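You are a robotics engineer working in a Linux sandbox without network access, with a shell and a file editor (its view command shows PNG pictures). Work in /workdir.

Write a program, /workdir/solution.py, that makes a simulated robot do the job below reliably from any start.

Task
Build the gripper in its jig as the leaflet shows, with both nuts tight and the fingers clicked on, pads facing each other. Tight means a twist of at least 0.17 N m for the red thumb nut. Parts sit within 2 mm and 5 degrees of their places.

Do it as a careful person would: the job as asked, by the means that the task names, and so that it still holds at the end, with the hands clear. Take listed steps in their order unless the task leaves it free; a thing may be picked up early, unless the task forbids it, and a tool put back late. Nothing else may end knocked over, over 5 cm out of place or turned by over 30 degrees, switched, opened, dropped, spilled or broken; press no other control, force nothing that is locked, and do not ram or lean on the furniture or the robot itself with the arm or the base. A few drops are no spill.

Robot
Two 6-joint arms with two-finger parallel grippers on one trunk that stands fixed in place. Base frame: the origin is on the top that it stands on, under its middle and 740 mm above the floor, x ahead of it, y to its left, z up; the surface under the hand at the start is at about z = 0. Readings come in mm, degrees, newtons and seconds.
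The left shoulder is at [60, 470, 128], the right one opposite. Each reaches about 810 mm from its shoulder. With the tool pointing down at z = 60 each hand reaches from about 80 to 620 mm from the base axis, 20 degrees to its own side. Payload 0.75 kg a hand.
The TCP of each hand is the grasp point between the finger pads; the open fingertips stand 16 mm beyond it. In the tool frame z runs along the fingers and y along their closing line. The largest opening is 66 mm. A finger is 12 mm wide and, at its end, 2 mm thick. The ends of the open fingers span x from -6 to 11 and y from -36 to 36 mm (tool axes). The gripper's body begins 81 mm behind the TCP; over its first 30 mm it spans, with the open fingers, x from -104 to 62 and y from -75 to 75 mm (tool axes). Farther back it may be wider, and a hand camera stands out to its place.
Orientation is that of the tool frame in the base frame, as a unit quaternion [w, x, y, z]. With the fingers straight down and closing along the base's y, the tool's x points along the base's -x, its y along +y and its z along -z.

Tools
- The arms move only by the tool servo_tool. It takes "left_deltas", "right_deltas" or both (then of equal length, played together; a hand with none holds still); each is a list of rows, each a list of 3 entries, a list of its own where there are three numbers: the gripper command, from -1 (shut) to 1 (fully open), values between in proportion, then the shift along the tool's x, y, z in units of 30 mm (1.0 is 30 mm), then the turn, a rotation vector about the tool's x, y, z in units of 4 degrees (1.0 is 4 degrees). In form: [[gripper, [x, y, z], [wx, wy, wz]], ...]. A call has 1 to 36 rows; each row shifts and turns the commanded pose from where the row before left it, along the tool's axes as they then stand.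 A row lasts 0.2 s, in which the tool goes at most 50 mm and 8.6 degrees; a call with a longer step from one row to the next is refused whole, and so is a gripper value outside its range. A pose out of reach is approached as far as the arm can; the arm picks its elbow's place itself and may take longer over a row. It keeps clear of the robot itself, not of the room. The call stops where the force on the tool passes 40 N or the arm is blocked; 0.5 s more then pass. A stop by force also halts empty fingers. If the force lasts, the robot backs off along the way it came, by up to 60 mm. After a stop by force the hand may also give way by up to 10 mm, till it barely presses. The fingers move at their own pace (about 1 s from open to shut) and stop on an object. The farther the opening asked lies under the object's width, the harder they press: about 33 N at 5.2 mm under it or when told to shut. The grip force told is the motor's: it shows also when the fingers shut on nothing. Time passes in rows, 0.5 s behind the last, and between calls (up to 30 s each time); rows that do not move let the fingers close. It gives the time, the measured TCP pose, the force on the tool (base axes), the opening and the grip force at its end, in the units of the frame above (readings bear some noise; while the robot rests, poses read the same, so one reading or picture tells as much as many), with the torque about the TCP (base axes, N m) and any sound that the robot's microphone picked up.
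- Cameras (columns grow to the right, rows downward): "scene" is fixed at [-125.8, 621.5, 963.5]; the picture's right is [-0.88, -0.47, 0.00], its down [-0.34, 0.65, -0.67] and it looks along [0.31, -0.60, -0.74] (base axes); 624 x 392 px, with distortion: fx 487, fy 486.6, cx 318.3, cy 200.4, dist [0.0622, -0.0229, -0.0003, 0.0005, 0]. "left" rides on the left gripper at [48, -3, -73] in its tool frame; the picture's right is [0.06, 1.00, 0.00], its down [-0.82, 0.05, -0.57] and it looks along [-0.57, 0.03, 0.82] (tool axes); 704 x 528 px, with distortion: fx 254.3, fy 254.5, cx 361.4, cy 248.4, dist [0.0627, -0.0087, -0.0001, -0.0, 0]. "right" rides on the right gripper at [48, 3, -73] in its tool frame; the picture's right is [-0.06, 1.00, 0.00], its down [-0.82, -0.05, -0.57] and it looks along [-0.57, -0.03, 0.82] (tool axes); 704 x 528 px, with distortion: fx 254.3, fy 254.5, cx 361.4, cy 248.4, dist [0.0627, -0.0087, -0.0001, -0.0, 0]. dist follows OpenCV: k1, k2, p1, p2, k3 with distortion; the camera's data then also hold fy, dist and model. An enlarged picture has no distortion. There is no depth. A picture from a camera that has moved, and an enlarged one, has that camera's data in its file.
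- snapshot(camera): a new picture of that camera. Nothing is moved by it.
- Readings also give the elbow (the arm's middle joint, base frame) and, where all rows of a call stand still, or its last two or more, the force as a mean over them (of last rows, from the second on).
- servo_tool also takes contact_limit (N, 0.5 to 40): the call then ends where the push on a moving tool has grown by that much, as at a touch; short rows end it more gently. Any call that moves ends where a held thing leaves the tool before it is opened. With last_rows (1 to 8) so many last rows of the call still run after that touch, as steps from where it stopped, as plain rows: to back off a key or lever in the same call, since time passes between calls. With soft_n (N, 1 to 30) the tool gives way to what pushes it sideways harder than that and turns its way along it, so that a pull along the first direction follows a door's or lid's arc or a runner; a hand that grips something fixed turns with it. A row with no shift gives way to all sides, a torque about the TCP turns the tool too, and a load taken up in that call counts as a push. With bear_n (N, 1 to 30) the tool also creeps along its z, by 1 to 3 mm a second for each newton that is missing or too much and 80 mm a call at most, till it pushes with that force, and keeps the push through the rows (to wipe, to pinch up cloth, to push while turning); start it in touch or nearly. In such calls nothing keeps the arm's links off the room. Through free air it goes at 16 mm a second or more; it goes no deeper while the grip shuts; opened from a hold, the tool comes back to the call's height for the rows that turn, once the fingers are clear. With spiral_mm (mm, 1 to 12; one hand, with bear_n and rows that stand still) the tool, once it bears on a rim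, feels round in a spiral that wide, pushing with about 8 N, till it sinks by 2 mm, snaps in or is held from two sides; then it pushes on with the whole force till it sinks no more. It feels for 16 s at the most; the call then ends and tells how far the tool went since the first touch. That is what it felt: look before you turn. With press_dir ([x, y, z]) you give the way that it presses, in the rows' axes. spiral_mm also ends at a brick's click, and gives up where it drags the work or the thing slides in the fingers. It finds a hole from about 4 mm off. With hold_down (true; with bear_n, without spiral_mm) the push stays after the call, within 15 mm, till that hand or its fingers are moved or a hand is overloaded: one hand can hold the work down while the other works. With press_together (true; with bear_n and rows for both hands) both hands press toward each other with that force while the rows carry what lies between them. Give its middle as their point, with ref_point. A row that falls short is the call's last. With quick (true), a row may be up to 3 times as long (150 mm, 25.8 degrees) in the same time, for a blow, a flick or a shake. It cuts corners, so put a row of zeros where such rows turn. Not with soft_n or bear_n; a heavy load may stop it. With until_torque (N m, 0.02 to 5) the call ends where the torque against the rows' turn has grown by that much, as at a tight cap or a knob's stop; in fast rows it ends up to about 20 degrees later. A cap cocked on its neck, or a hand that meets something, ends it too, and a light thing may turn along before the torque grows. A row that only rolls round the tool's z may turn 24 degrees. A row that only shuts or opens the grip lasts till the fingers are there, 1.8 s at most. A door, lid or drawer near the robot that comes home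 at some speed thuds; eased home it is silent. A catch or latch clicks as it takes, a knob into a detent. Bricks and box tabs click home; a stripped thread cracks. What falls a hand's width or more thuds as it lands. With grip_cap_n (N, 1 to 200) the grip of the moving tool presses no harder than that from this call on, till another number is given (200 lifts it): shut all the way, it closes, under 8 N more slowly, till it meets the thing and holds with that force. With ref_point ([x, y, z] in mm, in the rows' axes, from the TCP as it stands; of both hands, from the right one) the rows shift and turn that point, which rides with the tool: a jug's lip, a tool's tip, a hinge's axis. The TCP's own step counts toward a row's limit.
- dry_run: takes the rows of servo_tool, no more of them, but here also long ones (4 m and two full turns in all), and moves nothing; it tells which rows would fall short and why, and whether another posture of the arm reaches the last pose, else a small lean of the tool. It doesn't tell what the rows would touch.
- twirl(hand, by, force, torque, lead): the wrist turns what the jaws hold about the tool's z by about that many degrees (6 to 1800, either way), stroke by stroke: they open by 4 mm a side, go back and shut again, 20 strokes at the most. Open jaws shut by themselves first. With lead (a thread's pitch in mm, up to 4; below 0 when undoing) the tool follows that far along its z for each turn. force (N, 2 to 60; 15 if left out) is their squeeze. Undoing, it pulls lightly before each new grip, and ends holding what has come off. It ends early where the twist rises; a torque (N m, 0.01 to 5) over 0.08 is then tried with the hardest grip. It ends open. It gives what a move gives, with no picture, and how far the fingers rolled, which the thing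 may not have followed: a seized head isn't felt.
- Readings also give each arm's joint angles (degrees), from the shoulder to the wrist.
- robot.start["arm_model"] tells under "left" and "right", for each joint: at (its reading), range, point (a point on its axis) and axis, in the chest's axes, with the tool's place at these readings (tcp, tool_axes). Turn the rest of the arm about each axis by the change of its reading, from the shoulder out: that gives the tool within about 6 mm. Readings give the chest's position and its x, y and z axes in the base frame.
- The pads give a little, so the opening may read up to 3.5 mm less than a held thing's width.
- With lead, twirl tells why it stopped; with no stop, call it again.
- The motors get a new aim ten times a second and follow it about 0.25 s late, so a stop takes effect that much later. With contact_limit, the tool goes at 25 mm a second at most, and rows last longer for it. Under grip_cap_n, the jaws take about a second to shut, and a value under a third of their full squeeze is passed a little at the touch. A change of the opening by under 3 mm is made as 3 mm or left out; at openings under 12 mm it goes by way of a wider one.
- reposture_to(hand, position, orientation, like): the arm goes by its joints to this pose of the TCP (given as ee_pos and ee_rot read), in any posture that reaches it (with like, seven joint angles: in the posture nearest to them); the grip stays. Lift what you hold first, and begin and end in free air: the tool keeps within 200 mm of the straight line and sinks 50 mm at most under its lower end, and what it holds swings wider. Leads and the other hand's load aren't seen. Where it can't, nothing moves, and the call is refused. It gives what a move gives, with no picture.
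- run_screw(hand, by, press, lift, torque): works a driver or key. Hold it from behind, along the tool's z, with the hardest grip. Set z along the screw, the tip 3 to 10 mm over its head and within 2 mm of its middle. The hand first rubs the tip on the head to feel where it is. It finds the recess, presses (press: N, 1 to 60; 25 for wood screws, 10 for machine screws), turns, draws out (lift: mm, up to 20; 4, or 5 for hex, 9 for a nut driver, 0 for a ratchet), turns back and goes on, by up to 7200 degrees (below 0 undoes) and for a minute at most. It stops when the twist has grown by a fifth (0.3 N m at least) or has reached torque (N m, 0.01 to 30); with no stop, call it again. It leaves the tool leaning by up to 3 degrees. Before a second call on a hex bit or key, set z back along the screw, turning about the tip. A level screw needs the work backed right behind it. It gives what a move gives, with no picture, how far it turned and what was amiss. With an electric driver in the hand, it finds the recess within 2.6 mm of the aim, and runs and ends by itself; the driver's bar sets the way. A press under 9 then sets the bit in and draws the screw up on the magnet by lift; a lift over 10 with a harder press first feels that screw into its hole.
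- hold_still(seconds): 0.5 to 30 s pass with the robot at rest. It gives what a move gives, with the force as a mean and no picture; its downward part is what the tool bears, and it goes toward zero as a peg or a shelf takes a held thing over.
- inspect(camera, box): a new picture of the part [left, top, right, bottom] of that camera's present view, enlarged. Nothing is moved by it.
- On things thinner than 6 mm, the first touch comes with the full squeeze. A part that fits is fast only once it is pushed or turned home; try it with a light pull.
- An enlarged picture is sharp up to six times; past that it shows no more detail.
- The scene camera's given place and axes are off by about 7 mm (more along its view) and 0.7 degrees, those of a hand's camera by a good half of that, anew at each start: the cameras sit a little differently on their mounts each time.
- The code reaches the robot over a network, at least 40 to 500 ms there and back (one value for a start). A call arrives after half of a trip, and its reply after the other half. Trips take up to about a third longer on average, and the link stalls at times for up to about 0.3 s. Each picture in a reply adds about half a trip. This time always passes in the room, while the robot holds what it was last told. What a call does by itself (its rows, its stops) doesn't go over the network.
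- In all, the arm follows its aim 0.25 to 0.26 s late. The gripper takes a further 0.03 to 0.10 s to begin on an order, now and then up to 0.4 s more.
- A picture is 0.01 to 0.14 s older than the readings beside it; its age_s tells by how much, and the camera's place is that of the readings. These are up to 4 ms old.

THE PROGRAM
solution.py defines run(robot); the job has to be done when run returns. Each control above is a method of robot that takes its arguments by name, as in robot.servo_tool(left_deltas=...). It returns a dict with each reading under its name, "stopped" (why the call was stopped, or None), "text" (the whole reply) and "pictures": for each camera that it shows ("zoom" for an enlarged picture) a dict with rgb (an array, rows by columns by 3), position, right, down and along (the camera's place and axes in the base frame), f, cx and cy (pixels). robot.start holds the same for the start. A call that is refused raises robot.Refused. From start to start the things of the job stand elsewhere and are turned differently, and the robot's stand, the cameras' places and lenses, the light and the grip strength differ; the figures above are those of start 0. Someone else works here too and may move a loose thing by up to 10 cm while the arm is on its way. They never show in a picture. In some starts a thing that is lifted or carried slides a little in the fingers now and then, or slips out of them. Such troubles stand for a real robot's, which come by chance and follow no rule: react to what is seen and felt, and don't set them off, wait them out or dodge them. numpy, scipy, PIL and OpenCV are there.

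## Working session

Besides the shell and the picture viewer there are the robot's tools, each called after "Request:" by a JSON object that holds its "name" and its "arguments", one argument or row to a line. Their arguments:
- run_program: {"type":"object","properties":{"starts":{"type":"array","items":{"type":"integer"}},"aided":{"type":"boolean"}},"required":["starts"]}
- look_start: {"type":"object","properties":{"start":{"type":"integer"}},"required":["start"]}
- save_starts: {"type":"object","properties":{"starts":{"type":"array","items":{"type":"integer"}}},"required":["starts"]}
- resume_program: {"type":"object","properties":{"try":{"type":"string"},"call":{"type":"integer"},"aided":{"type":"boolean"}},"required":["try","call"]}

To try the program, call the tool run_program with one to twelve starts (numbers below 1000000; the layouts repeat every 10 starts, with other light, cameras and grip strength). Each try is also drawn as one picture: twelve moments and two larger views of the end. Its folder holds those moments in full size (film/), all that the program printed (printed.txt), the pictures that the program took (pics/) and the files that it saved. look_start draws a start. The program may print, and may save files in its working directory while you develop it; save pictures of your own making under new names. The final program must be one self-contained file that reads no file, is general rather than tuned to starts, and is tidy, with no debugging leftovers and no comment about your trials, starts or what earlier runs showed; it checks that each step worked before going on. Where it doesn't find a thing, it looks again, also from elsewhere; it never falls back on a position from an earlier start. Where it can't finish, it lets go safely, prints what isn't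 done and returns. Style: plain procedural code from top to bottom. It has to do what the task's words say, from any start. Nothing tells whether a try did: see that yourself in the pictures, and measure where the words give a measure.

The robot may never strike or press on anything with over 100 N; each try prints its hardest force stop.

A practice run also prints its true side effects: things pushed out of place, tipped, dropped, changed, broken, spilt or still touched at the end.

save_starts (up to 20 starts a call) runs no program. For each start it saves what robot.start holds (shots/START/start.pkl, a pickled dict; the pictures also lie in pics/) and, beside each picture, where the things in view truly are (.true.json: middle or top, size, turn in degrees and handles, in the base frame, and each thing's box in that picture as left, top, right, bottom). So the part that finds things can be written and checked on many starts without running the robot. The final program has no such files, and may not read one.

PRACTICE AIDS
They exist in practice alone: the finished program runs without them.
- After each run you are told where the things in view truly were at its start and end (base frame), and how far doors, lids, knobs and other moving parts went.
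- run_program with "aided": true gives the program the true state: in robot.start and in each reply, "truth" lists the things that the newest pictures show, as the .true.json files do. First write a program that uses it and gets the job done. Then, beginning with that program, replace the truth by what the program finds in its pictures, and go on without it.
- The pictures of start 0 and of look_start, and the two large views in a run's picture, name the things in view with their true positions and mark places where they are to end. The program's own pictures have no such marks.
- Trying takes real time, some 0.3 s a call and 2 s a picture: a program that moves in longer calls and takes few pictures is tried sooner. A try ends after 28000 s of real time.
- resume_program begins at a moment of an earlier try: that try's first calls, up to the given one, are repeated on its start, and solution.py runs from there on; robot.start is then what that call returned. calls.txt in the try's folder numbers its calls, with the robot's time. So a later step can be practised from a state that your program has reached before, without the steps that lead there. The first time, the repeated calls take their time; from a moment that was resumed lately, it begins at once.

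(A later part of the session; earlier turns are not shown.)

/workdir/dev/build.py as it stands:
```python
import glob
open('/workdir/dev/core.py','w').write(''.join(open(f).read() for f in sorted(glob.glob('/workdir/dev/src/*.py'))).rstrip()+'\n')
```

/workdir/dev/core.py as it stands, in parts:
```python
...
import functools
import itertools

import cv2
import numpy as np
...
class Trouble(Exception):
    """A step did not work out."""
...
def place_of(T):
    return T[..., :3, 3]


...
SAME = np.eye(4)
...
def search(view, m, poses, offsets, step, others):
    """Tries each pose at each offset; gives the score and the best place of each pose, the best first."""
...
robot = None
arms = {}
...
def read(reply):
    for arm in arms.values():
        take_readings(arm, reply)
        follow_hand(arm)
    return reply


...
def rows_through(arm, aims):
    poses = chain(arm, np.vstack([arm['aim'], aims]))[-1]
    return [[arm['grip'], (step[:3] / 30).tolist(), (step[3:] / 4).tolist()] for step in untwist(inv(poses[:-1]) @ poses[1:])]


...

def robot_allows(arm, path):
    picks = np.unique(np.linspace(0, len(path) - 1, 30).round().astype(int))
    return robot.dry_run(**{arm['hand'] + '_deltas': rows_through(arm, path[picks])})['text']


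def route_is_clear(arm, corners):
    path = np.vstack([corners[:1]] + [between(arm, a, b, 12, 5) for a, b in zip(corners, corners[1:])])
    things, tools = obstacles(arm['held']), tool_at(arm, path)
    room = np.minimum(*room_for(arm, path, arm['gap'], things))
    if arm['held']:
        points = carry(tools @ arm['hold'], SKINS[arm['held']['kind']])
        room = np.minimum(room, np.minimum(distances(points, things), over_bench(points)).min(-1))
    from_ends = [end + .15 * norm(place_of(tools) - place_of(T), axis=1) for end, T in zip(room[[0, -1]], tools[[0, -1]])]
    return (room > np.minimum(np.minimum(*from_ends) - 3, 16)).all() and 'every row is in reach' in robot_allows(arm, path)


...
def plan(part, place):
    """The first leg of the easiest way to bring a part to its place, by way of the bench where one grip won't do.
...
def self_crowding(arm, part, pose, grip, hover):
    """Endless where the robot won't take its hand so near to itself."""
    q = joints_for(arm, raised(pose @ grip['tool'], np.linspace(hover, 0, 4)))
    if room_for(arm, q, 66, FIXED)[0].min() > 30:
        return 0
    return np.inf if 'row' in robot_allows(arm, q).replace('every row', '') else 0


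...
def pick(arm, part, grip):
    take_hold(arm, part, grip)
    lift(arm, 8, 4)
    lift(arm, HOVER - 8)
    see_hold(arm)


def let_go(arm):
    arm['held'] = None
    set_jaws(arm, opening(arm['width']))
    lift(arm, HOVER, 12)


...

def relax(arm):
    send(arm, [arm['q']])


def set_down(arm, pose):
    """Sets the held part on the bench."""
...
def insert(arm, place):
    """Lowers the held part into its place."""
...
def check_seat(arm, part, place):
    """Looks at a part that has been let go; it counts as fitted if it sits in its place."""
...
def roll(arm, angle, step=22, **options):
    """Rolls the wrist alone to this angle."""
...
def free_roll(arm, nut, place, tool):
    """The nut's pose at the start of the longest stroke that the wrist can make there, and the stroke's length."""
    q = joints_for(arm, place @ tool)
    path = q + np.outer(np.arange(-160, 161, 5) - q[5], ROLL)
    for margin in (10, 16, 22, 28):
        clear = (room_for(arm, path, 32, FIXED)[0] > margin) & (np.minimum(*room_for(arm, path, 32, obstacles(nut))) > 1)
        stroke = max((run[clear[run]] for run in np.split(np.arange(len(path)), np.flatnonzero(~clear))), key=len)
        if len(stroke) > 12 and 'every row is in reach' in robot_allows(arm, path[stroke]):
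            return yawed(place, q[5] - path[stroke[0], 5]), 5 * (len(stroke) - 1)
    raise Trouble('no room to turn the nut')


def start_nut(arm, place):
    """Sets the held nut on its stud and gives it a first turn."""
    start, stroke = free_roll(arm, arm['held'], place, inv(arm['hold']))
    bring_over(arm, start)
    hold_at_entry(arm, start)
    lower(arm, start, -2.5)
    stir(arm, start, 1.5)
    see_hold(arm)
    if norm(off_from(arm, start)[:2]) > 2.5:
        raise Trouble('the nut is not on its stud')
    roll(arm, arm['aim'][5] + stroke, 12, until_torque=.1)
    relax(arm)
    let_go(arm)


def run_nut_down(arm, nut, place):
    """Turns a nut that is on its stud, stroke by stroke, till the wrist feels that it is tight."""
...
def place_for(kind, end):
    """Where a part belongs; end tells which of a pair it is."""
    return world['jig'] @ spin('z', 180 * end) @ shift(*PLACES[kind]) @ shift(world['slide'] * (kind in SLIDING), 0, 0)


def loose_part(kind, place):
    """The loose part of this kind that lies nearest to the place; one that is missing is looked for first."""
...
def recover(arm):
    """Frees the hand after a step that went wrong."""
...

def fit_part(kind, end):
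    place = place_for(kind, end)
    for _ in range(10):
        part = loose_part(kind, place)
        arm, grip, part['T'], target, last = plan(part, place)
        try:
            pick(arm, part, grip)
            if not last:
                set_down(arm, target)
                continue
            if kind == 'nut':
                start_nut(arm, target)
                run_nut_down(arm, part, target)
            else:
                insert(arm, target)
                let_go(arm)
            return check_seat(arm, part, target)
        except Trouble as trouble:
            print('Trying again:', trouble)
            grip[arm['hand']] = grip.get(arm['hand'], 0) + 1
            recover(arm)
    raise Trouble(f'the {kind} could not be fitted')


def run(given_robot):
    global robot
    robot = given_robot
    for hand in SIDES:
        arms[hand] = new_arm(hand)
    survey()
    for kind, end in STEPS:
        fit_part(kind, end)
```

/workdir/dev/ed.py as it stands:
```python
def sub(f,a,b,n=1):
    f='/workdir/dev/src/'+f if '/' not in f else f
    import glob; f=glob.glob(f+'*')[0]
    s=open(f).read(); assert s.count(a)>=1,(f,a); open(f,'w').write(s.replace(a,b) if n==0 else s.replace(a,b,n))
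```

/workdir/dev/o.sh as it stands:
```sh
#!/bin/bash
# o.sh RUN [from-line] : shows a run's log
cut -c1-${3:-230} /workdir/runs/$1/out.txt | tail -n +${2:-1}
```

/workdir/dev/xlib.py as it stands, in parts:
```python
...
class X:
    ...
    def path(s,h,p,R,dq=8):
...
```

```bash
cd /workdir; dev/o.sh 027_start0 1 150 | grep -v "settle\|see_hold -> 0" | head -120
```

```text
441 0s plan -> nut right grip [0.0, 0.0, 7.0, 180.0, 0.0, 0.0] w 22.0 c 1.2 lean 0/0 last True to [176.4, 3.0, 74.5, 0.0, 0.0, 179.5] cpu 16
441 0s pick 
445 701s  measure -> q 0.87 d [-0.4, 0.3, 1.9, -0.0, 0.2, -1.0] est-truth [0.3 0.1 1.9] yaw -178.0 tilt 0 
450 707s  measure -> q 0.89 d [0.2, 0.1, 0.1, -0.0, 0.1, 0.1] est-truth [0.5 0.2 1.9] yaw -178.0 tilt 0 
459 718s free_roll -> 320 
465 724s anchor -> q 0.75 fix [0.5, -0.7, -0.4, 0.3, 0.2, 0.2] 
470 733s press: short by [0.4, 0.8, 5.3] F [0.0, 5.0, 13.0] rel [53.84, -0.51, 82.4, 0.14, 0.28, -31.16]
471 739s  press: short by [0.6, 1.0, 4.1] F [-2.0, -3.0, 8.0] rel [53.89, -0.53, 82.5, 0.06, 0.37, -31.47]
471 739s stir -> 1.5 F [-2.0, -3.0, 8.0] rel [53.89, -0.53, 82.5, 0.06, 0.37, -31.47] 
473 746s roll -> q6 160 T 0.07 gap 20.7 tip [54.02, -0.89, 88.28] 
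477 750s     dry: right hand would fall short: row 1, 2, 3, 4, 5, 6, 7, 8, 9, 10, 11, 12, 13, 14, 15, 16 (row 1: joint 6 at its end (1 is at the shoul
478 750s     dry: right hand would fall short: row 1, 2, 3, 4, 5, 6, 7, 8, 9, 10, 11, 12, 13, 14, 15, 16 (row 1: joint 6 at its end (1 is at the shoul
479 750s     dry: right hand would fall short: row 1, 2, 3, 4, 5, 6, 7, 8, 9, 10, 11, 12, 13, 14, 15, 16 (row 1: joint 6 at its end (1 is at the shoul
480 750s     dry: right hand would fall short: row 1, 2, 3, 4, 5, 6, 7, 8, 9, 10, 11, 12, 13, 14, 15, 16 (row 1: joint 6 at its end (1 is at the shoul
480 750s  free_roll TROUBLE no room to turn the nut
480 750s PRINT Trying again: no room to turn the nut
480 750s recover 
482 754s plan -> nut left grip [0.0, 0.0, 7.0, 180.0, 0.0, 0.0] w 22.0 c 1.2 lean 1/0 last True to [176.4, 3.0, 74.5, 0.0, 0.0, 89.5] cpu 11
482 754s pick 
487 774s  measure -> q 0.85 d [-1.2, -1.0, 0.4, 0.1, -0.0, -0.8] est-truth [0.8 0.3 0.9] yaw -76.0 tilt 0 
492 780s  measure -> q 0.91 d [0.3, 0.2, 0.1, 0.1, -0.1, 0.1] est-truth [1.  0.5 1. ] yaw -76.0 tilt 0 
503 795s  see_hold -> 5.25 q 0.89 d [-0.2, 2.2, 2.9, 4.1, -0.3, -0.2] gap 20.4 est-truth [-0.2  0.5  2.1] yaw -68.0 tilt 21 
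504 795s free_roll -> 320 
507 803s see_hold -> 3.38 q 0.94 d [-0.1, 2.4, -0.3, 6.6, 0.3, 0.1] gap 20.4 est-truth [ 0.9 -0.8  1.7] yaw 105.0 tilt 11 
508 803s anchor -> q 0.39 fix [0.0, 0.0, 0.0, 0.0, 0.0, 0.0] 
510 810s    ! servo_tool stopped in row 4 (left hand): the held thing left the tool; the commanded pose is now the measured one []
510 810s PRINT Trying again: the arm was stopped: stopped in row 4 (left hand): the held thing left the tool; the commanded pose is now the measured o
510 810s recover 
519 825s  confirm ('nut', [154.0, 52.0, 7.0], np.float64(0.42))
525 839s  confirm ('nut', [204.0, 55.0, 11.0], np.float64(0.35))
552 867s  confirm ('nut', [230.0, 5.0, 11.0], np.float64(0.54))
555 871s  confirm ('nut', [235.0, -9.0, 11.0], np.float64(0.39))
566 887s  confirm ('nut', [157.0, 115.0, 9.0], np.float64(0.64))
576 904s seek -> nut [203.0, 53.0, 11.0] 0.76 est-truth [ 16.9  33.5 -83.1] yaw 80.0 tilt 3 cpu 17
576 904s  plan TROUBLE no way to bring the nut to its place
576 904s Traceback (most recent call last):
  File "/workdir/dev/harness.py", line 106, in guarded
    try: f()
         ~^^
  File "solution.py", line 6, in main
    core.fit_part(kind,end); checkpoint(str(i))
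    ~~~~~~~~~~~~~^^^^^^^^^^
  File "/workdir/dev/core.py", line 1595, in fit_part
    arm, grip, part['T'], target, last = plan(part, place)
                                         ~~~~^^^^^^^^^^^^^
  File "/workdir/dev/harness.py", line 42, in g
    try: r=f(*a,**k)
           ~^^^^^^^^
  File "/workdir/dev/core.py", line 1062, in plan
    raise Trouble(f'no way to bring the {kind} to its place')
core.Trouble: no way to bring the nut to its place

576 904s END cpu 68
```

```bash
cd /workdir/dev; python - <<'E'
from ed import sub
sub('a',"import itertools\n","import itertools\nimport re\n")
sub('g',"""    picks = np.unique(np.linspace(0, len(path) - 1, 30).round().astype(int))
    return robot.dry_run(**{arm['hand'] + '_deltas': rows_through(arm, path[picks])})['text']
""","""    \"\"\"Whether the robot would follow this path; three rows lead up to its start.\"\"\"
    picks = np.unique(np.linspace(0, len(path) - 1, 30).round().astype(int))
    aims = np.vstack([np.linspace(arm['aim'], path[0], 5)[1:-1], path[picks]])
    text = robot.dry_run(**{arm['hand'] + '_deltas': rows_through(arm, aims)})['text']
    short = re.search(r'would fall short: row [\\d, ]*?(\\d+) \\(', text)
    return 'every row is in reach' in text or bool(short) and int(short[1]) <= 3
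""")
sub('g',"'every row is in reach' in robot_allows(arm, path)","robot_allows(arm, path)")
sub('h',"return np.inf if 'row' in robot_allows(arm, q).replace('every row', '') else 0","return 0 if robot_allows(arm, q) else np.inf")
sub('j_nuts',"'every row is in reach' in robot_allows(arm, path[stroke]):","robot_allows(arm, path[stroke][::-1 if arm['aim'][5] > 0 else 1]):")
sub('j_nuts',"""    roll(arm, arm['aim'][5] + stroke, 12, until_torque=.1)
    relax(arm)
    let_go(arm)
""","""    arm['held']['started'] = True
    roll(arm, arm['aim'][5] + stroke, 12, until_torque=.1)
    relax(arm)
    let_go(arm)
""")
s=open('src/k_run.py').read()
a=s.index('def fit_part('); b=s.index('def run(')
s=s[:a]+'''def fit_part(kind, end):
    for _ in range(12):
        place = place_for(kind, end)
        part = loose_part(kind, place)
        arm = None
        try:
            if part.get('started'):
                arm = min(arms.values(), key=lambda arm: norm(arm['shoulder'] - place_of(place)))
                run_nut_down(arm, part, place)
                return check_seat(arm, part, place)
            arm, grip, part['T'], target, last = plan(part, place)
            grip[arm['hand']] = grip.get(arm['hand'], 0) + 1
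            pick(arm, part, grip)
            if not last:
                set_down(arm, target)
            elif kind == 'nut':
                start_nut(arm, target)
            else:
                insert(arm, target)
                let_go(arm)
            grip[arm['hand']] -= 1
            if last and not part.get('started'):
                return check_seat(arm, part, target)
        except Trouble as trouble:
            if not arm:
                raise
            print('Trying again:', trouble)
            recover(arm)
    raise Trouble(f'the {kind} could not be fitted')


'''+s[b:]
open('src/k_run.py','w').write(s)
sub('k',"""    relax(arm)
    if arm['held'] or""","""    relax(arm)
    if part and part.get('started'):
        return let_go(arm)
    if arm['held'] or""")
E
python build.py; grep -h "dry:" ../runs/019_start5/out.txt | head -2; grep -c . core.py
```

```text
70 135s     dry: right hand would fall short: row 2, 3, 4 (row 2: the arm would meet the robot's body; short by 4.0 mm and 0.0 degrees; no clear posture reaches the last pose from here; it does with the tool turned by
71 135s     dry: right hand would fall short: row 2, 3, 4 (row 2: the arm would meet the robot's body; short by 4.0 mm and 0.0 degrees; no clear posture reaches the last pose from here; it does with the tool turned by
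1293
```

Request:
{"name": "resume_program", "arguments": {
  "try": "020_start0",
  "call": 441,
  "aided": true
}}

```text
start 0: the program ran to its end; ended at 792 s after 102 calls; force stops 0; side effects: none; picture: runs/028_start0/film.png
truly, at the start (base frame, mm): mounting plate middle [264.0, 153.0, 36.0], turned 24.0 degrees; gripper motor middle [152.0, 218.0, 28.0], turned 4.0 degrees; gripper body middle [258.0, -181.0, 22.0], turned 180.0 degrees; brass pinion middle [104.0, -9.0, 10.0], turned -82.0 degrees; slotted cover middle [113.0, -267.0, 4.0], turned -120.0 degrees; toothed rack middle [20.0, 181.0, 16.0], turned -27.0 degrees; toothed rack middle [6.0, -165.0, 16.0], turned 57.0 degrees; red thumb nut middle [313.0, -299.0, 7.0], turned -98.0 degrees; gripper finger middle [-8.0, -246.0, 6.0], turned 170.0 degrees; red thumb nut middle [238.0, -75.0, 7.0], turned -178.0 degrees; gripper finger middle [85.0, 80.0, 6.0], turned -131.0 degrees; gripper leaflet middle [468.0, -69.0, 133.0], turned -92.0 degrees
truly, at the end (base frame, mm): mounting plate middle [175.0, -50.0, 46.0], turned 90.0 degrees; gripper motor middle [175.0, -51.0, 47.0], turned 90.0 degrees; gripper body middle [175.0, -50.0, 45.0], turned -90.0 degrees; brass pinion middle [175.0, -51.0, 67.0], turned 36.0 degrees; slotted cover middle [175.0, -50.0, 72.0], turned -90.0 degrees; toothed rack middle [191.0, -50.0, 73.0], turned 89.0 degrees; toothed rack middle [160.0, -52.0, 73.0], turned -90.0 degrees; red thumb nut middle [313.0, -299.0, 7.0], turned -98.0 degrees; gripper finger middle [-8.0, -246.0, 6.0], turned 170.0 degrees; red thumb nut middle [175.0, 3.0, 88.0], turned -68.0 degrees; gripper finger middle [85.0, 80.0, 6.0], turned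 -131.0 degrees; gripper leaflet middle [468.0, -69.0, 133.0], turned -92.0 degrees
```

```bash
cd /workdir; dev/o.sh 028_start0 1 150 | grep -v "settle\|see_hold -> 0" | head -150
```

```text
441 0s plan -> nut right grip [0.0, 0.0, 7.0, 180.0, 0.0, 0.0] w 22.0 c 1.2 lean 0/0 last True to [176.4, 3.0, 74.5, 0.0, 0.0, 179.5] cpu 17
441 0s pick 
445 702s  measure -> q 0.88 d [-0.4, 0.3, 2.0, -0.0, 0.2, -0.6] est-truth [0.3 0.1 2. ] yaw -178.0 tilt 0 
450 708s  measure -> q 0.89 d [0.3, 0.1, -0.0, -0.0, 0.1, 0.1] est-truth [0.6 0.2 2. ] yaw -178.0 tilt 0 
456 716s  see_hold -> 1.07 q 0.91 d [0.6, 0.3, 0.6, -0.2, 0.6, -0.0] gap 20.7 est-truth [0.8 0.2 1.7] yaw -178.0 tilt 0 
457 716s free_roll -> 320 
463 723s anchor -> q 0.76 fix [0.2, -0.6, -0.2, 0.3, 0.2, 0.2] 
471 734s press: short by [0.3, 0.4, 5.8] F [-2.0, -2.0, 7.0] rel [53.09, -0.58, 82.83, 0.34, 0.54, -31.77]
472 740s  press: short by [0.9, 0.8, 3.8] F [0.0, 6.0, 12.0] rel [53.72, -0.88, 82.7, 0.17, 0.38, -31.78]
472 740s stir -> 1.5 F [0.0, 6.0, 12.0] rel [53.72, -0.88, 82.7, 0.17, 0.38, -31.78] 
474 748s roll -> q6 161 T -0.02 gap 20.4 tip [54.25, -0.64, 88.76] 
478 752s     dry: left hand would fall short: row 4, 5, 6, 7, 8, 9, 10, 11, 12, 13, 14, 15, 16, 17, 18, 19, 20, 21, 22, 23, 24, 25, 26, 27, 28, 29, 30
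479 752s     dry: left hand would fall short: row 4, 5, 6, 7, 8, 9, 10, 11, 12, 13, 14, 15, 16, 17, 18, 19, 20, 21, 22, 23, 24, 25, 26, 27, 28, 29, 30
480 752s     dry: left hand would fall short: row 4, 5, 6, 7, 8, 9, 10, 11, 12, 13, 14, 15, 16, 17, 18, 19, 20, 21, 22, 23, 24, 25, 26, 27, 28, 29, 30
481 752s     dry: left hand would fall short: row 4, 5, 6, 7, 8, 9, 10, 11, 12, 13, 14, 15, 16, 17, 18, 19, 20, 21, 22, 23, 24, 25, 26, 27, 28, 29, 30
481 752s  free_roll TROUBLE no room to turn the nut
481 752s PRINT Trying again: no room to turn the nut
481 752s recover 
484 756s     dry: left hand would fall short: row 4, 5, 6, 7, 8, 9, 10, 11, 12, 13, 14, 15, 16, 17, 18, 19, 20, 21, 22, 23, 24, 25, 26, 27, 28, 29, 30
485 756s     dry: left hand would fall short: row 4, 5, 6, 7, 8, 9, 10, 11, 12, 13, 14, 15, 16, 17, 18, 19, 20, 21, 22, 23, 24, 25, 26, 27, 28, 29, 30
486 756s     dry: left hand would fall short: row 4, 5, 6, 7, 8, 9, 10, 11, 12, 13, 14, 15, 16, 17, 18, 19, 20, 21, 22, 23, 24, 25, 26, 27, 28, 29, 30
487 756s     dry: left hand would fall short: row 4, 5, 6, 7, 8, 9, 10, 11, 12, 13, 14, 15, 16, 17, 18, 19, 20, 21, 22, 23, 24, 25, 26, 27, 28, 29, 30
487 756s  free_roll TROUBLE no room to turn the nut
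487 756s PRINT Trying again: no room to turn the nut
487 756s recover 
490 760s     dry: left hand would fall short: row 4, 5, 6, 7, 8, 9, 10, 11, 12, 13, 14, 15, 16, 17, 18, 19, 20, 21, 22, 23, 24, 25, 26, 27, 28, 29, 30
491 760s     dry: left hand would fall short: row 4, 5, 6, 7, 8, 9, 10, 11, 12, 13, 14, 15, 16, 17, 18, 19, 20, 21, 22, 23, 24, 25, 26, 27, 28, 29, 30
492 760s     dry: left hand would fall short: row 4, 5, 6, 7, 8, 9, 10, 11, 12, 13, 14, 15, 16, 17, 18, 19, 20, 21, 22, 23, 24, 25, 26, 27, 28, 29, 30
493 760s     dry: left hand would fall short: row 4, 5, 6, 7, 8, 9, 10, 11, 12, 13, 14, 15, 16, 17, 18, 19, 20, 21, 22, 23, 24, 25, 26, 27, 28, 29, 30
493 760s  free_roll TROUBLE no room to turn the nut
493 760s PRINT Trying again: no room to turn the nut
493 760s recover 
496 763s     dry: left hand would fall short: row 4, 5, 6, 7, 8, 9, 10, 11, 12, 13, 14, 15, 16, 17, 18, 19, 20, 21, 22, 23, 24, 25, 26, 27, 28, 29, 30
497 763s     dry: left hand would fall short: row 4, 5, 6, 7, 8, 9, 10, 11, 12, 13, 14, 15, 16, 17, 18, 19, 20, 21, 22, 23, 24, 25, 26, 27, 28, 29, 30
498 763s     dry: left hand would fall short: row 4, 5, 6, 7, 8, 9, 10, 11, 12, 13, 14, 15, 16, 17, 18, 19, 20, 21, 22, 23, 24, 25, 26, 27, 28, 29, 30
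499 763s     dry: left hand would fall short: row 4, 5, 6, 7, 8, 9, 10, 11, 12, 13, 14, 15, 16, 17, 18, 19, 20, 21, 22, 23, 24, 25, 26, 27, 28, 29, 30
499 763s  free_roll TROUBLE no room to turn the nut
499 763s PRINT Trying again: no room to turn the nut
499 763s recover 
502 767s     dry: left hand would fall short: row 4, 5, 6, 7, 8, 9, 10, 11, 12, 13, 14, 15, 16, 17, 18, 19, 20, 21, 22, 23, 24, 25, 26, 27, 28, 29, 30
503 767s     dry: left hand would fall short: row 4, 5, 6, 7, 8, 9, 10, 11, 12, 13, 14, 15, 16, 17, 18, 19, 20, 21, 22, 23, 24, 25, 26, 27, 28, 29, 30
504 767s     dry: left hand would fall short: row 4, 5, 6, 7, 8, 9, 10, 11, 12, 13, 14, 15, 16, 17, 18, 19, 20, 21, 22, 23, 24, 25, 26, 27, 28, 29, 30
505 767s     dry: left hand would fall short: row 4, 5, 6, 7, 8, 9, 10, 11, 12, 13, 14, 15, 16, 17, 18, 19, 20, 21, 22, 23, 24, 25, 26, 27, 28, 29, 30
505 767s  free_roll TROUBLE no room to turn the nut
505 767s PRINT Trying again: no room to turn the nut
505 767s recover 
508 770s     dry: left hand would fall short: row 4, 5, 6, 7, 8, 9, 10, 11, 12, 13, 14, 15, 16, 17, 18, 19, 20, 21, 22, 23, 24, 25, 26, 27, 28, 29, 30
509 770s     dry: left hand would fall short: row 4, 5, 6, 7, 8, 9, 10, 11, 12, 13, 14, 15, 16, 17, 18, 19, 20, 21, 22, 23, 24, 25, 26, 27, 28, 29, 30
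510 770s     dry: left hand would fall short: row 4, 5, 6, 7, 8, 9, 10, 11, 12, 13, 14, 15, 16, 17, 18, 19, 20, 21, 22, 23, 24, 25, 26, 27, 28, 29, 30
511 770s     dry: left hand would fall short: row 4, 5, 6, 7, 8, 9, 10, 11, 12, 13, 14, 15, 16, 17, 18, 19, 20, 21, 22, 23, 24, 25, 26, 27, 28, 29, 30
511 770s  free_roll TROUBLE no room to turn the nut
511 770s PRINT Trying again: no room to turn the nut
511 770s recover 
514 774s     dry: left hand would fall short: row 4, 5, 6, 7, 8, 9, 10, 11, 12, 13, 14, 15, 16, 17, 18, 19, 20, 21, 22, 23, 24, 25, 26, 27, 28, 29, 30
515 774s     dry: left hand would fall short: row 4, 5, 6, 7, 8, 9, 10, 11, 12, 13, 14, 15, 16, 17, 18, 19, 20, 21, 22, 23, 24, 25, 26, 27, 28, 29, 30
516 774s     dry: left hand would fall short: row 4, 5, 6, 7, 8, 9, 10, 11, 12, 13, 14, 15, 16, 17, 18, 19, 20, 21, 22, 23, 24, 25, 26, 27, 28, 29, 30
517 774s     dry: left hand would fall short: row 4, 5, 6, 7, 8, 9, 10, 11, 12, 13, 14, 15, 16, 17, 18, 19, 20, 21, 22, 23, 24, 25, 26, 27, 28, 29, 30
517 774s  free_roll TROUBLE no room to turn the nut
517 774s PRINT Trying again: no room to turn the nut
517 774s recover 
520 778s     dry: left hand would fall short: row 4, 5, 6, 7, 8, 9, 10, 11, 12, 13, 14, 15, 16, 17, 18, 19, 20, 21, 22, 23, 24, 25, 26, 27, 28, 29, 30
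521 778s     dry: left hand would fall short: row 4, 5, 6, 7, 8, 9, 10, 11, 12, 13, 14, 15, 16, 17, 18, 19, 20, 21, 22, 23, 24, 25, 26, 27, 28, 29, 30
522 778s     dry: left hand would fall short: row 4, 5, 6, 7, 8, 9, 10, 11, 12, 13, 14, 15, 16, 17, 18, 19, 20, 21, 22, 23, 24, 25, 26, 27, 28, 29, 30
523 778s     dry: left hand would fall short: row 4, 5, 6, 7, 8, 9, 10, 11, 12, 13, 14, 15, 16, 17, 18, 19, 20, 21, 22, 23, 24, 25, 26, 27, 28, 29, 30
523 778s  free_roll TROUBLE no room to turn the nut
523 778s PRINT Trying again: no room to turn the nut
523 778s recover 
526 781s     dry: left hand would fall short: row 4, 5, 6, 7, 8, 9, 10, 11, 12, 13, 14, 15, 16, 17, 18, 19, 20, 21, 22, 23, 24, 25, 26, 27, 28, 29, 30
527 781s     dry: left hand would fall short: row 4, 5, 6, 7, 8, 9, 10, 11, 12, 13, 14, 15, 16, 17, 18, 19, 20, 21, 22, 23, 24, 25, 26, 27, 28, 29, 30
528 781s     dry: left hand would fall short: row 4, 5, 6, 7, 8, 9, 10, 11, 12, 13, 14, 15, 16, 17, 18, 19, 20, 21, 22, 23, 24, 25, 26, 27, 28, 29, 30
529 781s     dry: left hand would fall short: row 4, 5, 6, 7, 8, 9, 10, 11, 12, 13, 14, 15, 16, 17, 18, 19, 20, 21, 22, 23, 24, 25, 26, 27, 28, 29, 30
529 781s  free_roll TROUBLE no room to turn the nut
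529 781s PRINT Trying again: no room to turn the nut
529 781s recover 
532 785s     dry: left hand would fall short: row 4, 5, 6, 7, 8, 9, 10, 11, 12, 13, 14, 15, 16, 17, 18, 19, 20, 21, 22, 23, 24, 25, 26, 27, 28, 29, 30
533 785s     dry: left hand would fall short: row 4, 5, 6, 7, 8, 9, 10, 11, 12, 13, 14, 15, 16, 17, 18, 19, 20, 21, 22, 23, 24, 25, 26, 27, 28, 29, 30
534 785s     dry: left hand would fall short: row 4, 5, 6, 7, 8, 9, 10, 11, 12, 13, 14, 15, 16, 17, 18, 19, 20, 21, 22, 23, 24, 25, 26, 27, 28, 29, 30
535 785s     dry: left hand would fall short: row 4, 5, 6, 7, 8, 9, 10, 11, 12, 13, 14, 15, 16, 17, 18, 19, 20, 21, 22, 23, 24, 25, 26, 27, 28, 29, 30
535 785s  free_roll TROUBLE no room to turn the nut
535 785s PRINT Trying again: no room to turn the nut
535 785s recover 
538 788s     dry: left hand would fall short: row 4, 5, 6, 7, 8, 9, 10, 11, 12, 13, 14, 15, 16, 17, 18, 19, 20, 21, 22, 23, 24, 25, 26, 27, 28, 29, 30
539 788s     dry: left hand would fall short: row 4, 5, 6, 7, 8, 9, 10, 11, 12, 13, 14, 15, 16, 17, 18, 19, 20, 21, 22, 23, 24, 25, 26, 27, 28, 29, 30
540 788s     dry: left hand would fall short: row 4, 5, 6, 7, 8, 9, 10, 11, 12, 13, 14, 15, 16, 17, 18, 19, 20, 21, 22, 23, 24, 25, 26, 27, 28, 29, 30
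541 788s     dry: left hand would fall short: row 4, 5, 6, 7, 8, 9, 10, 11, 12, 13, 14, 15, 16, 17, 18, 19, 20, 21, 22, 23, 24, 25, 26, 27, 28, 29, 30
541 788s  free_roll TROUBLE no room to turn the nut
541 788s PRINT Trying again: no room to turn the nut
541 788s recover 
543 792s Traceback (most recent call last):
  File "/workdir/dev/harness.py", line 106, in guarded
    try: f()
         ~^^
  File "solution.py", line 6, in main
    core.fit_part(kind,end); checkpoint(str(i))
    ~~~~~~~~~~~~~^^^^^^^^^^
  File "/workdir/dev/core.py", line 1627, in fit_part
    raise Trouble(f'the {kind} could not be fitted')
core.Trouble: the nut could not be fitted

543 792s END cpu 33
```

```bash
cd /workdir/dev; python - <<'E'
from ed import sub
sub('g',"""    for other in arms.values():
        if other is not arm and other['busy']:
            park(other)
    arm['fix'] = SAME
""","""    make_way(arm)
    arm['fix'] = SAME
""")
sub('g',"def park(arm):","""def make_way(arm):
    for other in arms.values():
        if other is not arm and other['busy']:
            park(other)


def park(arm):""")
sub('g',"    picks = np.unique(np.linspace(0, len(path) - 1, 30)","    make_way(arm)\n    picks = np.unique(np.linspace(0, len(path) - 1, 30)")
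sub('j_nuts',"arm['held']['started'] = True","arm['held']['started'] = arm['hand']")
sub('k',"arm = min(arms.values(), key=lambda arm: norm(arm['shoulder'] - place_of(place)))","arm = arms[part['started']]")
E
python build.py; cat > o.sh <<'E'
#!/bin/bash
# o.sh RUN [from-line] [width] [max lines] : shows a run's log, without repeats
tail -n +${2:-1} /workdir/runs/$1/out.txt | grep -v "settle\|see_hold -> 0" | cut -c1-${3:-170} | awk '{k=$0; sub(/^[0-9]+ [0-9]+s +/,"",k); k=substr(k,1,44); if (c[k]++<3) print}' | head -${4:-70}
E
```

```text
(no output)
```

Request:
{"name": "resume_program", "arguments": {
  "try": "020_start0",
  "call": 441,
  "aided": true
}}

```text
start 0: the program ran to its end; ended at 1559 s after 576 calls; force stops 1, the hardest at 40 N; side effects: gr finger0 is still touched; picture: runs/029_start0/film.png
truly, at the start (base frame, mm): mounting plate middle [264.0, 153.0, 36.0], turned 24.0 degrees; gripper motor middle [152.0, 218.0, 28.0], turned 4.0 degrees; gripper body middle [258.0, -181.0, 22.0], turned 180.0 degrees; brass pinion middle [104.0, -9.0, 10.0], turned -82.0 degrees; slotted cover middle [113.0, -267.0, 4.0], turned -120.0 degrees; toothed rack middle [20.0, 181.0, 16.0], turned -27.0 degrees; toothed rack middle [6.0, -165.0, 16.0], turned 57.0 degrees; red thumb nut middle [313.0, -299.0, 7.0], turned -98.0 degrees; gripper finger middle [-8.0, -246.0, 6.0], turned 170.0 degrees; red thumb nut middle [238.0, -75.0, 7.0], turned -178.0 degrees; gripper finger middle [85.0, 80.0, 6.0], turned -131.0 degrees; gripper leaflet middle [468.0, -69.0, 133.0], turned -92.0 degrees
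truly, at the end (base frame, mm): mounting plate middle [175.0, -50.0, 46.0], turned 90.0 degrees; gripper body middle [174.0, -50.0, 45.0], turned -90.0 degrees; brass pinion middle [175.0, -50.0, 67.0], turned 37.0 degrees; slotted cover middle [174.0, -51.0, 71.0], turned -90.0 degrees; toothed rack middle [190.0, -49.0, 73.0], turned 90.0 degrees; toothed rack middle [159.0, -51.0, 73.0], turned -90.0 degrees; red thumb nut middle [175.0, -103.0, 82.0], turned 178.0 degrees; gripper finger middle [-7.0, -245.0, 7.0], turned 172.0 degrees; red thumb nut middle [175.0, 3.0, 82.0], turned -153.0 degrees; gripper finger middle [367.0, 341.0, 6.0], turned 79.0 degrees
```

```bash
cd /workdir; dev/o.sh 029_start0 8 150 100
```

```text
468 728s anchor -> q 0.74 fix [0.3, -0.7, -0.4, 0.4, 0.2, 0.1] 
473 737s press: short by [0.7, 1.2, 5.5] F [-3.0, -10.0, 3.0] rel [53.93, -0.25, 82.56, -0.03, 0.24, -31.59]
474 743s  press: short by [0.3, 0.7, 3.8] F [-1.0, -0.0, 6.0] rel [53.53, -0.28, 82.44, -0.18, 0.41, -31.49]
474 743s stir -> 1.5 F [-1.0, -0.0, 6.0] rel [53.53, -0.28, 82.44, -0.18, 0.41, -31.49] 
476 751s roll -> q6 161 T 0.06 gap 20.7 tip [52.61, -0.54, 88.23] 
480 755s free_roll -> 320 
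485 767s anchor -> q 0.73 fix [0.1, -0.6, -1.4, 0.5, 0.2, -0.1] 
495 789s roll -> q6 159 T 0.07 gap 20.4 tip [53.11, 0.19, 80.06] 
500 801s roll -> q6 159 T -0.01 gap 20.7 tip [52.62, -0.2, 79.06] 
505 816s roll -> q6 159 T 0.05 gap 20.7 tip [52.81, -0.29, 79.92] 
509 826s roll -> q6 159 T 0.07 gap 20.4 tip [52.8, -0.14, 78.9] 
517 842s roll -> q6 159 T 0.02 gap 20.7 tip [53.2, 0.64, 79.04] 
526 860s     ! servo_tool stopped in row 18 (right hand): the torque grew by the amount asked; the commanded pose is now the measured on []
526 860s roll -> q6 108 T -0.17 gap 20.4 tip [53.2, 0.4, 78.81] 
533 870s  roll -> q6 -157 T 0.22 gap 20.4 tip [52.96, -0.2, 79.42] 
534 871s  roll -> q6 -152 T 0.23 gap 20.4 tip [53.0, -0.19, 79.52] 
535 872s  roll -> q6 -147 T 0.31 gap 20.4 tip [52.98, -0.21, 79.51] 
536 872s  roll -> q6 -142 T 0.28 gap 20.4 tip [53.12, -0.31, 79.51] 
537 873s  roll -> q6 -137 T 0.28 gap 20.4 tip [53.32, -0.62, 79.5] 
538 874s  roll -> q6 -132 T 0.28 gap 20.7 tip [53.86, -1.36, 79.58] 
539 875s  roll -> q6 -127 T 0.27 gap 20.7 tip [54.06, -1.44, 79.88] 
540 876s  roll -> q6 -121 T 0.12 gap 20.4 tip [53.98, -2.49, 79.95] 
541 877s  roll -> q6 -116 T 0.18 gap 20.0 tip [53.94, -3.21, 80.33] 
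542 878s  roll -> q6 -112 T 0.21 gap 20.0 tip [53.97, -3.93, 80.12] 
543 878s  roll -> q6 -107 T 0.12 gap 19.6 tip [53.66, -5.04, 80.1] 
544 879s  roll -> q6 -101 T 0.02 gap 18.5 tip [52.84, -5.95, 80.28] 
545 880s tighten -> 0.31 q6 59 
549 885s anchor -> q 0.70 fix [0.4, -0.8, -1.7, 0.7, 0.1, 0.0] 
550 885s measure -> q 0.78 d [1.4, -0.3, -2.9, 0.3, 0.9, 0.1] est-truth [ 2.8 -0.2  3.4] yaw -155.0 tilt 0 
550 885s misfit -> nut [1.4, 4.0, 2.6] off [-0.5, -1.3, 4.0, 1.3, 2.2, 8.6] est-truth [ 2.8 -0.2  3.4] yaw -155.0 tilt 0 
550 885s PRINT Trying again: the nut does not sit right
550 885s recover 
553 890s free_roll -> 320 
556 894s anchor -> q 0.73 fix [0.2, -0.6, -1.3, 0.4, 0.1, -0.1] 
562 904s     ! servo_tool stopped in row 2 (right hand): the torque grew by the amount asked; the commanded pose is now the measured one []
562 904s roll -> q6 -156 T -0.26 gap 20.4 tip [53.22, -0.38, 80.1] 
569 912s  roll -> q6 -157 T 0.06 gap 20.4 tip [53.42, -0.38, 80.3] 
570 913s  roll -> q6 -152 T 0.18 gap 20.4 tip [53.2, -0.3, 80.29] 
571 914s  roll -> q6 -147 T 0.29 gap 20.4 tip [53.39, -0.55, 80.27] 
572 915s  roll -> q6 -142 T 0.30 gap 20.4 tip [53.53, -0.72, 80.28] 
573 915s  roll -> q6 -137 T 0.36 gap 20.4 tip [53.64, -1.27, 80.25] 
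574 916s tighten -> 0.36 q6 23 
578 921s anchor -> q 0.71 fix [0.5, -1.0, -0.8, 0.4, 0.1, 0.1] 
579 921s measure -> q 0.88 d [-0.6, 0.8, -1.4, 0.4, -0.0, -0.1] est-truth [2.2 0.5 2.1] yaw -153.0 tilt 0 
579 921s misfit -> nut [0.7, 2.6, 2.3] off [0.3, -0.7, 2.6, 1.3, 1.9, 8.5] est-truth [2.2 0.5 2.1] yaw -153.0 tilt 0 
579 921s PRINT Trying again: the nut does not sit right
579 921s recover 
582 927s free_roll -> 320 
585 929s anchor -> q 0.74 fix [0.1, -0.6, -1.9, 0.5, 0.1, 0.0] 
591 939s     ! servo_tool stopped in row 2 (right hand): the torque grew by the amount asked; the commanded pose is now the measured one []
591 939s roll -> q6 -158 T -0.27 gap 20.7 tip [52.8, -0.09, 80.34] 
602 953s  roll -> q6 -156 T 0.07 gap 20.4 tip [54.01, -0.81, 78.83] 
603 954s  roll -> q6 -151 T 0.17 gap 20.4 tip [53.99, -0.9, 78.83] 
604 954s  roll -> q6 -146 T 0.29 gap 20.4 tip [53.93, -0.91, 78.82] 
605 955s  roll -> q6 -142 T 0.31 gap 20.4 tip [53.6, -0.9, 78.72] 
606 956s  roll -> q6 -137 T 0.33 gap 20.4 tip [53.61, -1.22, 78.81] 
607 957s tighten -> 0.33 q6 23 
611 961s anchor -> q 0.70 fix [0.5, -0.7, -1.3, 0.2, 0.1, 0.0] 
612 961s measure -> q 0.89 d [-0.1, -0.1, -0.7, 0.5, -0.1, -0.1] est-truth [2.  0.3 1.4] yaw -153.0 tilt 0 
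612 961s misfit -> nut [0.6, 1.9, 1.8] off [0.1, -0.5, 1.9, 1.1, 1.5, 8.4] est-truth [2.  0.3 1.4] yaw -153.0 tilt 0 
612 961s CHECKPOINT 7 612
612 961s plan -> nut right grip [0.0, 0.0, 7.0, 0.0, 180.0, 0.0] w 22.0 c 1.2 lean 0/0 last True to [175.4, -103.0, 74.5, 0.0, 0.0, -30.5] cpu 4
612 961s pick 
616 978s  measure -> q 0.79 d [-0.3, -0.7, 1.3, 0.1, -0.1, -1.6] est-truth [-1.6 -1.1  1.3] yaw -98.0 tilt 0 
621 985s  measure -> q 0.86 d [0.2, -0.1, 0.3, 0.0, -0.0, -0.1] est-truth [-1.4 -1.2  1.6] yaw -98.0 tilt 0 
630 997s  see_hold -> 1.08 q 0.91 d [0.1, 0.4, 0.8, -0.8, 0.1, -0.0] gap 20.7 est-truth [-1.9 -0.9  2.5] yaw -99.0 tilt 2 
636 1009s anchor -> q 0.67 fix [0.2, -1.2, -1.2, 0.4, -0.0, 0.1] 
646 1025s press: short by [0.3, 0.1, 4.4] F [-2.0, -5.0, 11.0] rel [-52.82, -0.72, 81.5, 0.93, 0.52, 143.99]
647 1031s  press: short by [1.0, 1.4, 3.6] F [0.0, -3.0, 7.0] rel [-51.88, -0.9, 81.11, 1.16, 0.51, 143.74]
647 1031s stir -> 1.5 F [0.0, -3.0, 7.0] rel [-51.88, -0.9, 81.11, 1.16, 0.51, 143.74] 
649 1037s roll -> q6 161 T 0.01 gap 20.4 tip [-52.04, -0.48, 86.4] 
658 1053s anchor -> q 0.70 fix [-0.3, -0.9, -1.0, 0.5, 0.1, 0.3] 
664 1070s roll -> q6 160 T 0.03 gap 20.7 tip [-53.4, -0.6, 79.08] 
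671 1086s roll -> q6 160 T 0.00 gap 20.7 tip [-52.85, -0.52, 80.71] 
678 1105s roll -> q6 160 T 0.06 gap 20.4 tip [-53.21, -0.44, 79.67] 
683 1120s roll -> q6 160 T 0.06 gap 20.7 tip [-52.49, -0.5, 80.19] 
691 1136s roll -> q6 159 T 0.07 gap 20.7 tip [-52.8, -0.75, 80.6] 
696 1149s     ! servo_tool stopped in row 18 (right hand): the torque grew by the amount asked; the commanded pose is now the measured on []
696 1149s roll -> q6 91 T -0.16 gap 20.4 tip [-53.04, -0.52, 80.38] 
703 1159s  roll -> q6 -156 T 0.05 gap 20.7 tip [-52.93, -0.37, 78.99] 
704 1160s  roll -> q6 -151 T 0.14 gap 20.4 tip [-52.91, -0.35, 79.0] 
705 1161s  roll -> q6 -146 T 0.21 gap 20.4 tip [-52.83, -0.5, 78.98] 
706 1162s  roll -> q6 -141 T 0.23 gap 20.4 tip [-52.91, -0.58, 78.99] 
707 1162s  roll -> q6 -136 T 0.29 gap 20.4 tip [-52.93, -0.69, 78.98] 
708 1163s  roll -> q6 -132 T 0.33 gap 20.4 tip [-52.96, -0.61, 79.07] 
709 1164s tighten -> 0.33 q6 28 
713 1169s anchor -> q 0.70 fix [-0.1, -0.7, -0.8, 0.4, -0.2, 0.3] 
714 1169s measure -> q 0.85 d [0.6, -0.5, -2.4, -0.3, 0.8, -0.2] est-truth [1.6 0.2 3.1] yaw -165.0 tilt 0 
714 1169s misfit -> nut [1.2, 3.6, 1.0] off [-0.1, 1.2, 3.6, -0.2, -1.0, 3.7] est-truth [1.6 0.2 3.1] yaw -165.0 tilt 0 
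714 1169s PRINT Trying again: the nut does not sit right
714 1169s recover 
720 1177s anchor -> q 0.71 fix [-0.2, -0.4, -1.1, 0.4, 0.2, 0.4] 
726 1188s     ! servo_tool stopped in row 2 (right hand): the torque grew by the amount asked; the commanded pose is now the measured one []
726 1188s roll -> q6 -158 T -0.09 gap 20.7 tip [-52.97, -0.02, 79.76] 
734 1197s  roll -> q6 -157 T 0.25 gap 20.4 tip [-52.39, -0.6, 79.73] 
735 1198s  roll -> q6 -152 T 0.36 gap 20.4 tip [-52.37, -0.67, 79.84] 
736 1198s tighten -> 0.36 q6 8 
740 1203s anchor -> q 0.69 fix [0.1, -0.7, -1.1, 0.7, 0.1, 0.5] 
741 1203s measure -> q 0.88 d [-0.4, 0.3, -0.5, -0.5, 0.8, 0.0] est-truth [1.4 0.6 2.6] yaw -172.0 tilt 0 
741 1203s misfit -> nut [1.0, 3.1, 1.8] off [-0.4, 0.9, 3.1, -1.0, -1.5, 3.7] est-truth [1.4 0.6 2.6] yaw -172.0 tilt 0 
```

```bash
cd /workdir; n=$(grep -n "CHECKPOINT 8" runs/029_start0/out.txt | cut -d: -f1); tail -n +$n runs/029_start0/out.txt | cut -c1-190 | head -70
```

```text
972 1485s CHECKPOINT 8 972
975 1497s plan -> finger left grip [5.7, 7.2, 9.9, 105.8, 0.0, 145.6] w 32.5 c 0.6 lean 5/5 last False to [371.3, 311.3, 12.5, -69.7, 84.8, 55.1] 
975 1497s pick 
978 1501s  measure -> q 0.96 d [-0.2, 0.1, -0.6, -0.1, 0.2, 0.2] est-truth [ 2.2  1.3 -0.5] yaw -131.0 tilt 103 
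983 1507s  measure -> q 0.91 d [-0.2, 0.1, 0.4, -0.0, -0.3, 0.1] est-truth [ 2.   1.4 -0.2] yaw -131.0 tilt 103 
990 1518s  settle 7 [0.35, 1.37, -0.34, 0.53, 0.17, 0.11]
994 1522s  see_hold -> 1.10 q 0.90 d [-0.5, -0.2, 0.8, 0.6, 0.2, 0.6] gap 31.8 est-truth [ 2.1  2.  -0.7] yaw -131.0 tilt 103 
994 1522s set_down 
997 1528s  see_hold -> 0.67 q 0.92 d [0.1, 0.1, 0.1, -0.7, 0.3, 0.2] gap 31.8 est-truth [ 3.1 -1.8  1.4] yaw 72.0 tilt 104 
999 1532s  settle 1 [0.88, -1.68, 3.78, -0.46, -0.24, 0.14]
1000 1532s  see_hold -> 0.21 q 0.90 d [-0.0, 0.0, -0.0, 0.2, 0.4, -0.1] gap 31.8 est-truth [ 3.2 -1.1  1.9] yaw 77.0 tilt 103 
1001 1534s  press: short by [1.4, -0.7, 4.5] F [-7.0, 2.0, 17.0] rel [361.83, -192.27, 14.38, 9.92, 103.23, -7.32]
1004 1539s plan -> finger right grip [1.6, 0.0, 22.5, 0.0, 120.0, 0.0] w 18.0 c 0.9 lean 43/60 last False to [294.1, -360.1, 0.0, 0.0, 0.0, 120.0] 
1004 1539s pick 
1009 1549s  measure -> q 0.98 d [-0.2, 1.0, 0.2, 0.1, -0.2, -0.3] est-truth [-0.6  2.6  0.1] yaw 170.0 tilt 103 
1014 1555s  measure -> q 0.94 d [-0.2, -0.0, -0.2, -0.1, -0.1, -0.0] est-truth [-0.8  2.6 -0.1] yaw 170.0 tilt 103 
1017 1559s     ! servo_tool stopped in row 3 (right hand): the force on the tool passed its limit at 40 N (the readings are from after the ['stops so far: 1, the hardest at 40 N']
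1017 1559s  pick TROUBLE the arm was stopped: stopped in row 3 (right hand): the force on the tool passed its limit at 40 N (the readings are from after the stop); the commanded pose is now 
1017 1559s Traceback (most recent call last):
  File "/workdir/dev/harness.py", line 106, in guarded
    try: f()
         ~^^
  File "solution.py", line 11, in main
    core.pick(arm,part,grip)
    ~~~~~~~~~^^^^^^^^^^^^^^^
  File "/workdir/dev/harness.py", line 42, in g
    try: r=f(*a,**k)
           ~^^^^^^^^
  File "/workdir/dev/core.py", line 1324, in pick
    take_hold(arm, part, grip)
    ~~~~~~~~~^^^^^^^^^^^^^^^^^
  File "/workdir/dev/core.py", line 1314, in take_hold
    settle(arm, T @ grip['tool'], (0, 0, TIP - 5), within=.6)
    ~~~~~~^^^^^^^^^^^^^^^^^^^^^^^^^^^^^^^^^^^^^^^^^^^^^^^^^^^
  File "/workdir/dev/harness.py", line 91, in settle2
    n=S['n']; f(a,T,pt,above,within); log('settle',S['n']-n,gap_between(T@frame(pt),tool_at(a)@frame(pt)).round(2).tolist())
              ~^^^^^^^^^^^^^^^^^^^^^
  File "/workdir/dev/core.py", line 826, in settle
    drive(arm, [arm['q'] + steps[best]])
    ~~~~~^^^^^^^^^^^^^^^^^^^^^^^^^^^^^^^
  File "/workdir/dev/harness.py", line 95, in drive2
    r=f2(a,goals,pressing,*x,**k)
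  File "/workdir/dev/core.py", line 783, in drive
    raise Trouble('the arm was stopped: ' + reply['stopped'])
core.Trouble: the arm was stopped: stopped in row 3 (right hand): the force on the tool passed its limit at 40 N (the readings are from after the stop); the commanded pose is now the measure

1017 1559s END cpu 116
```

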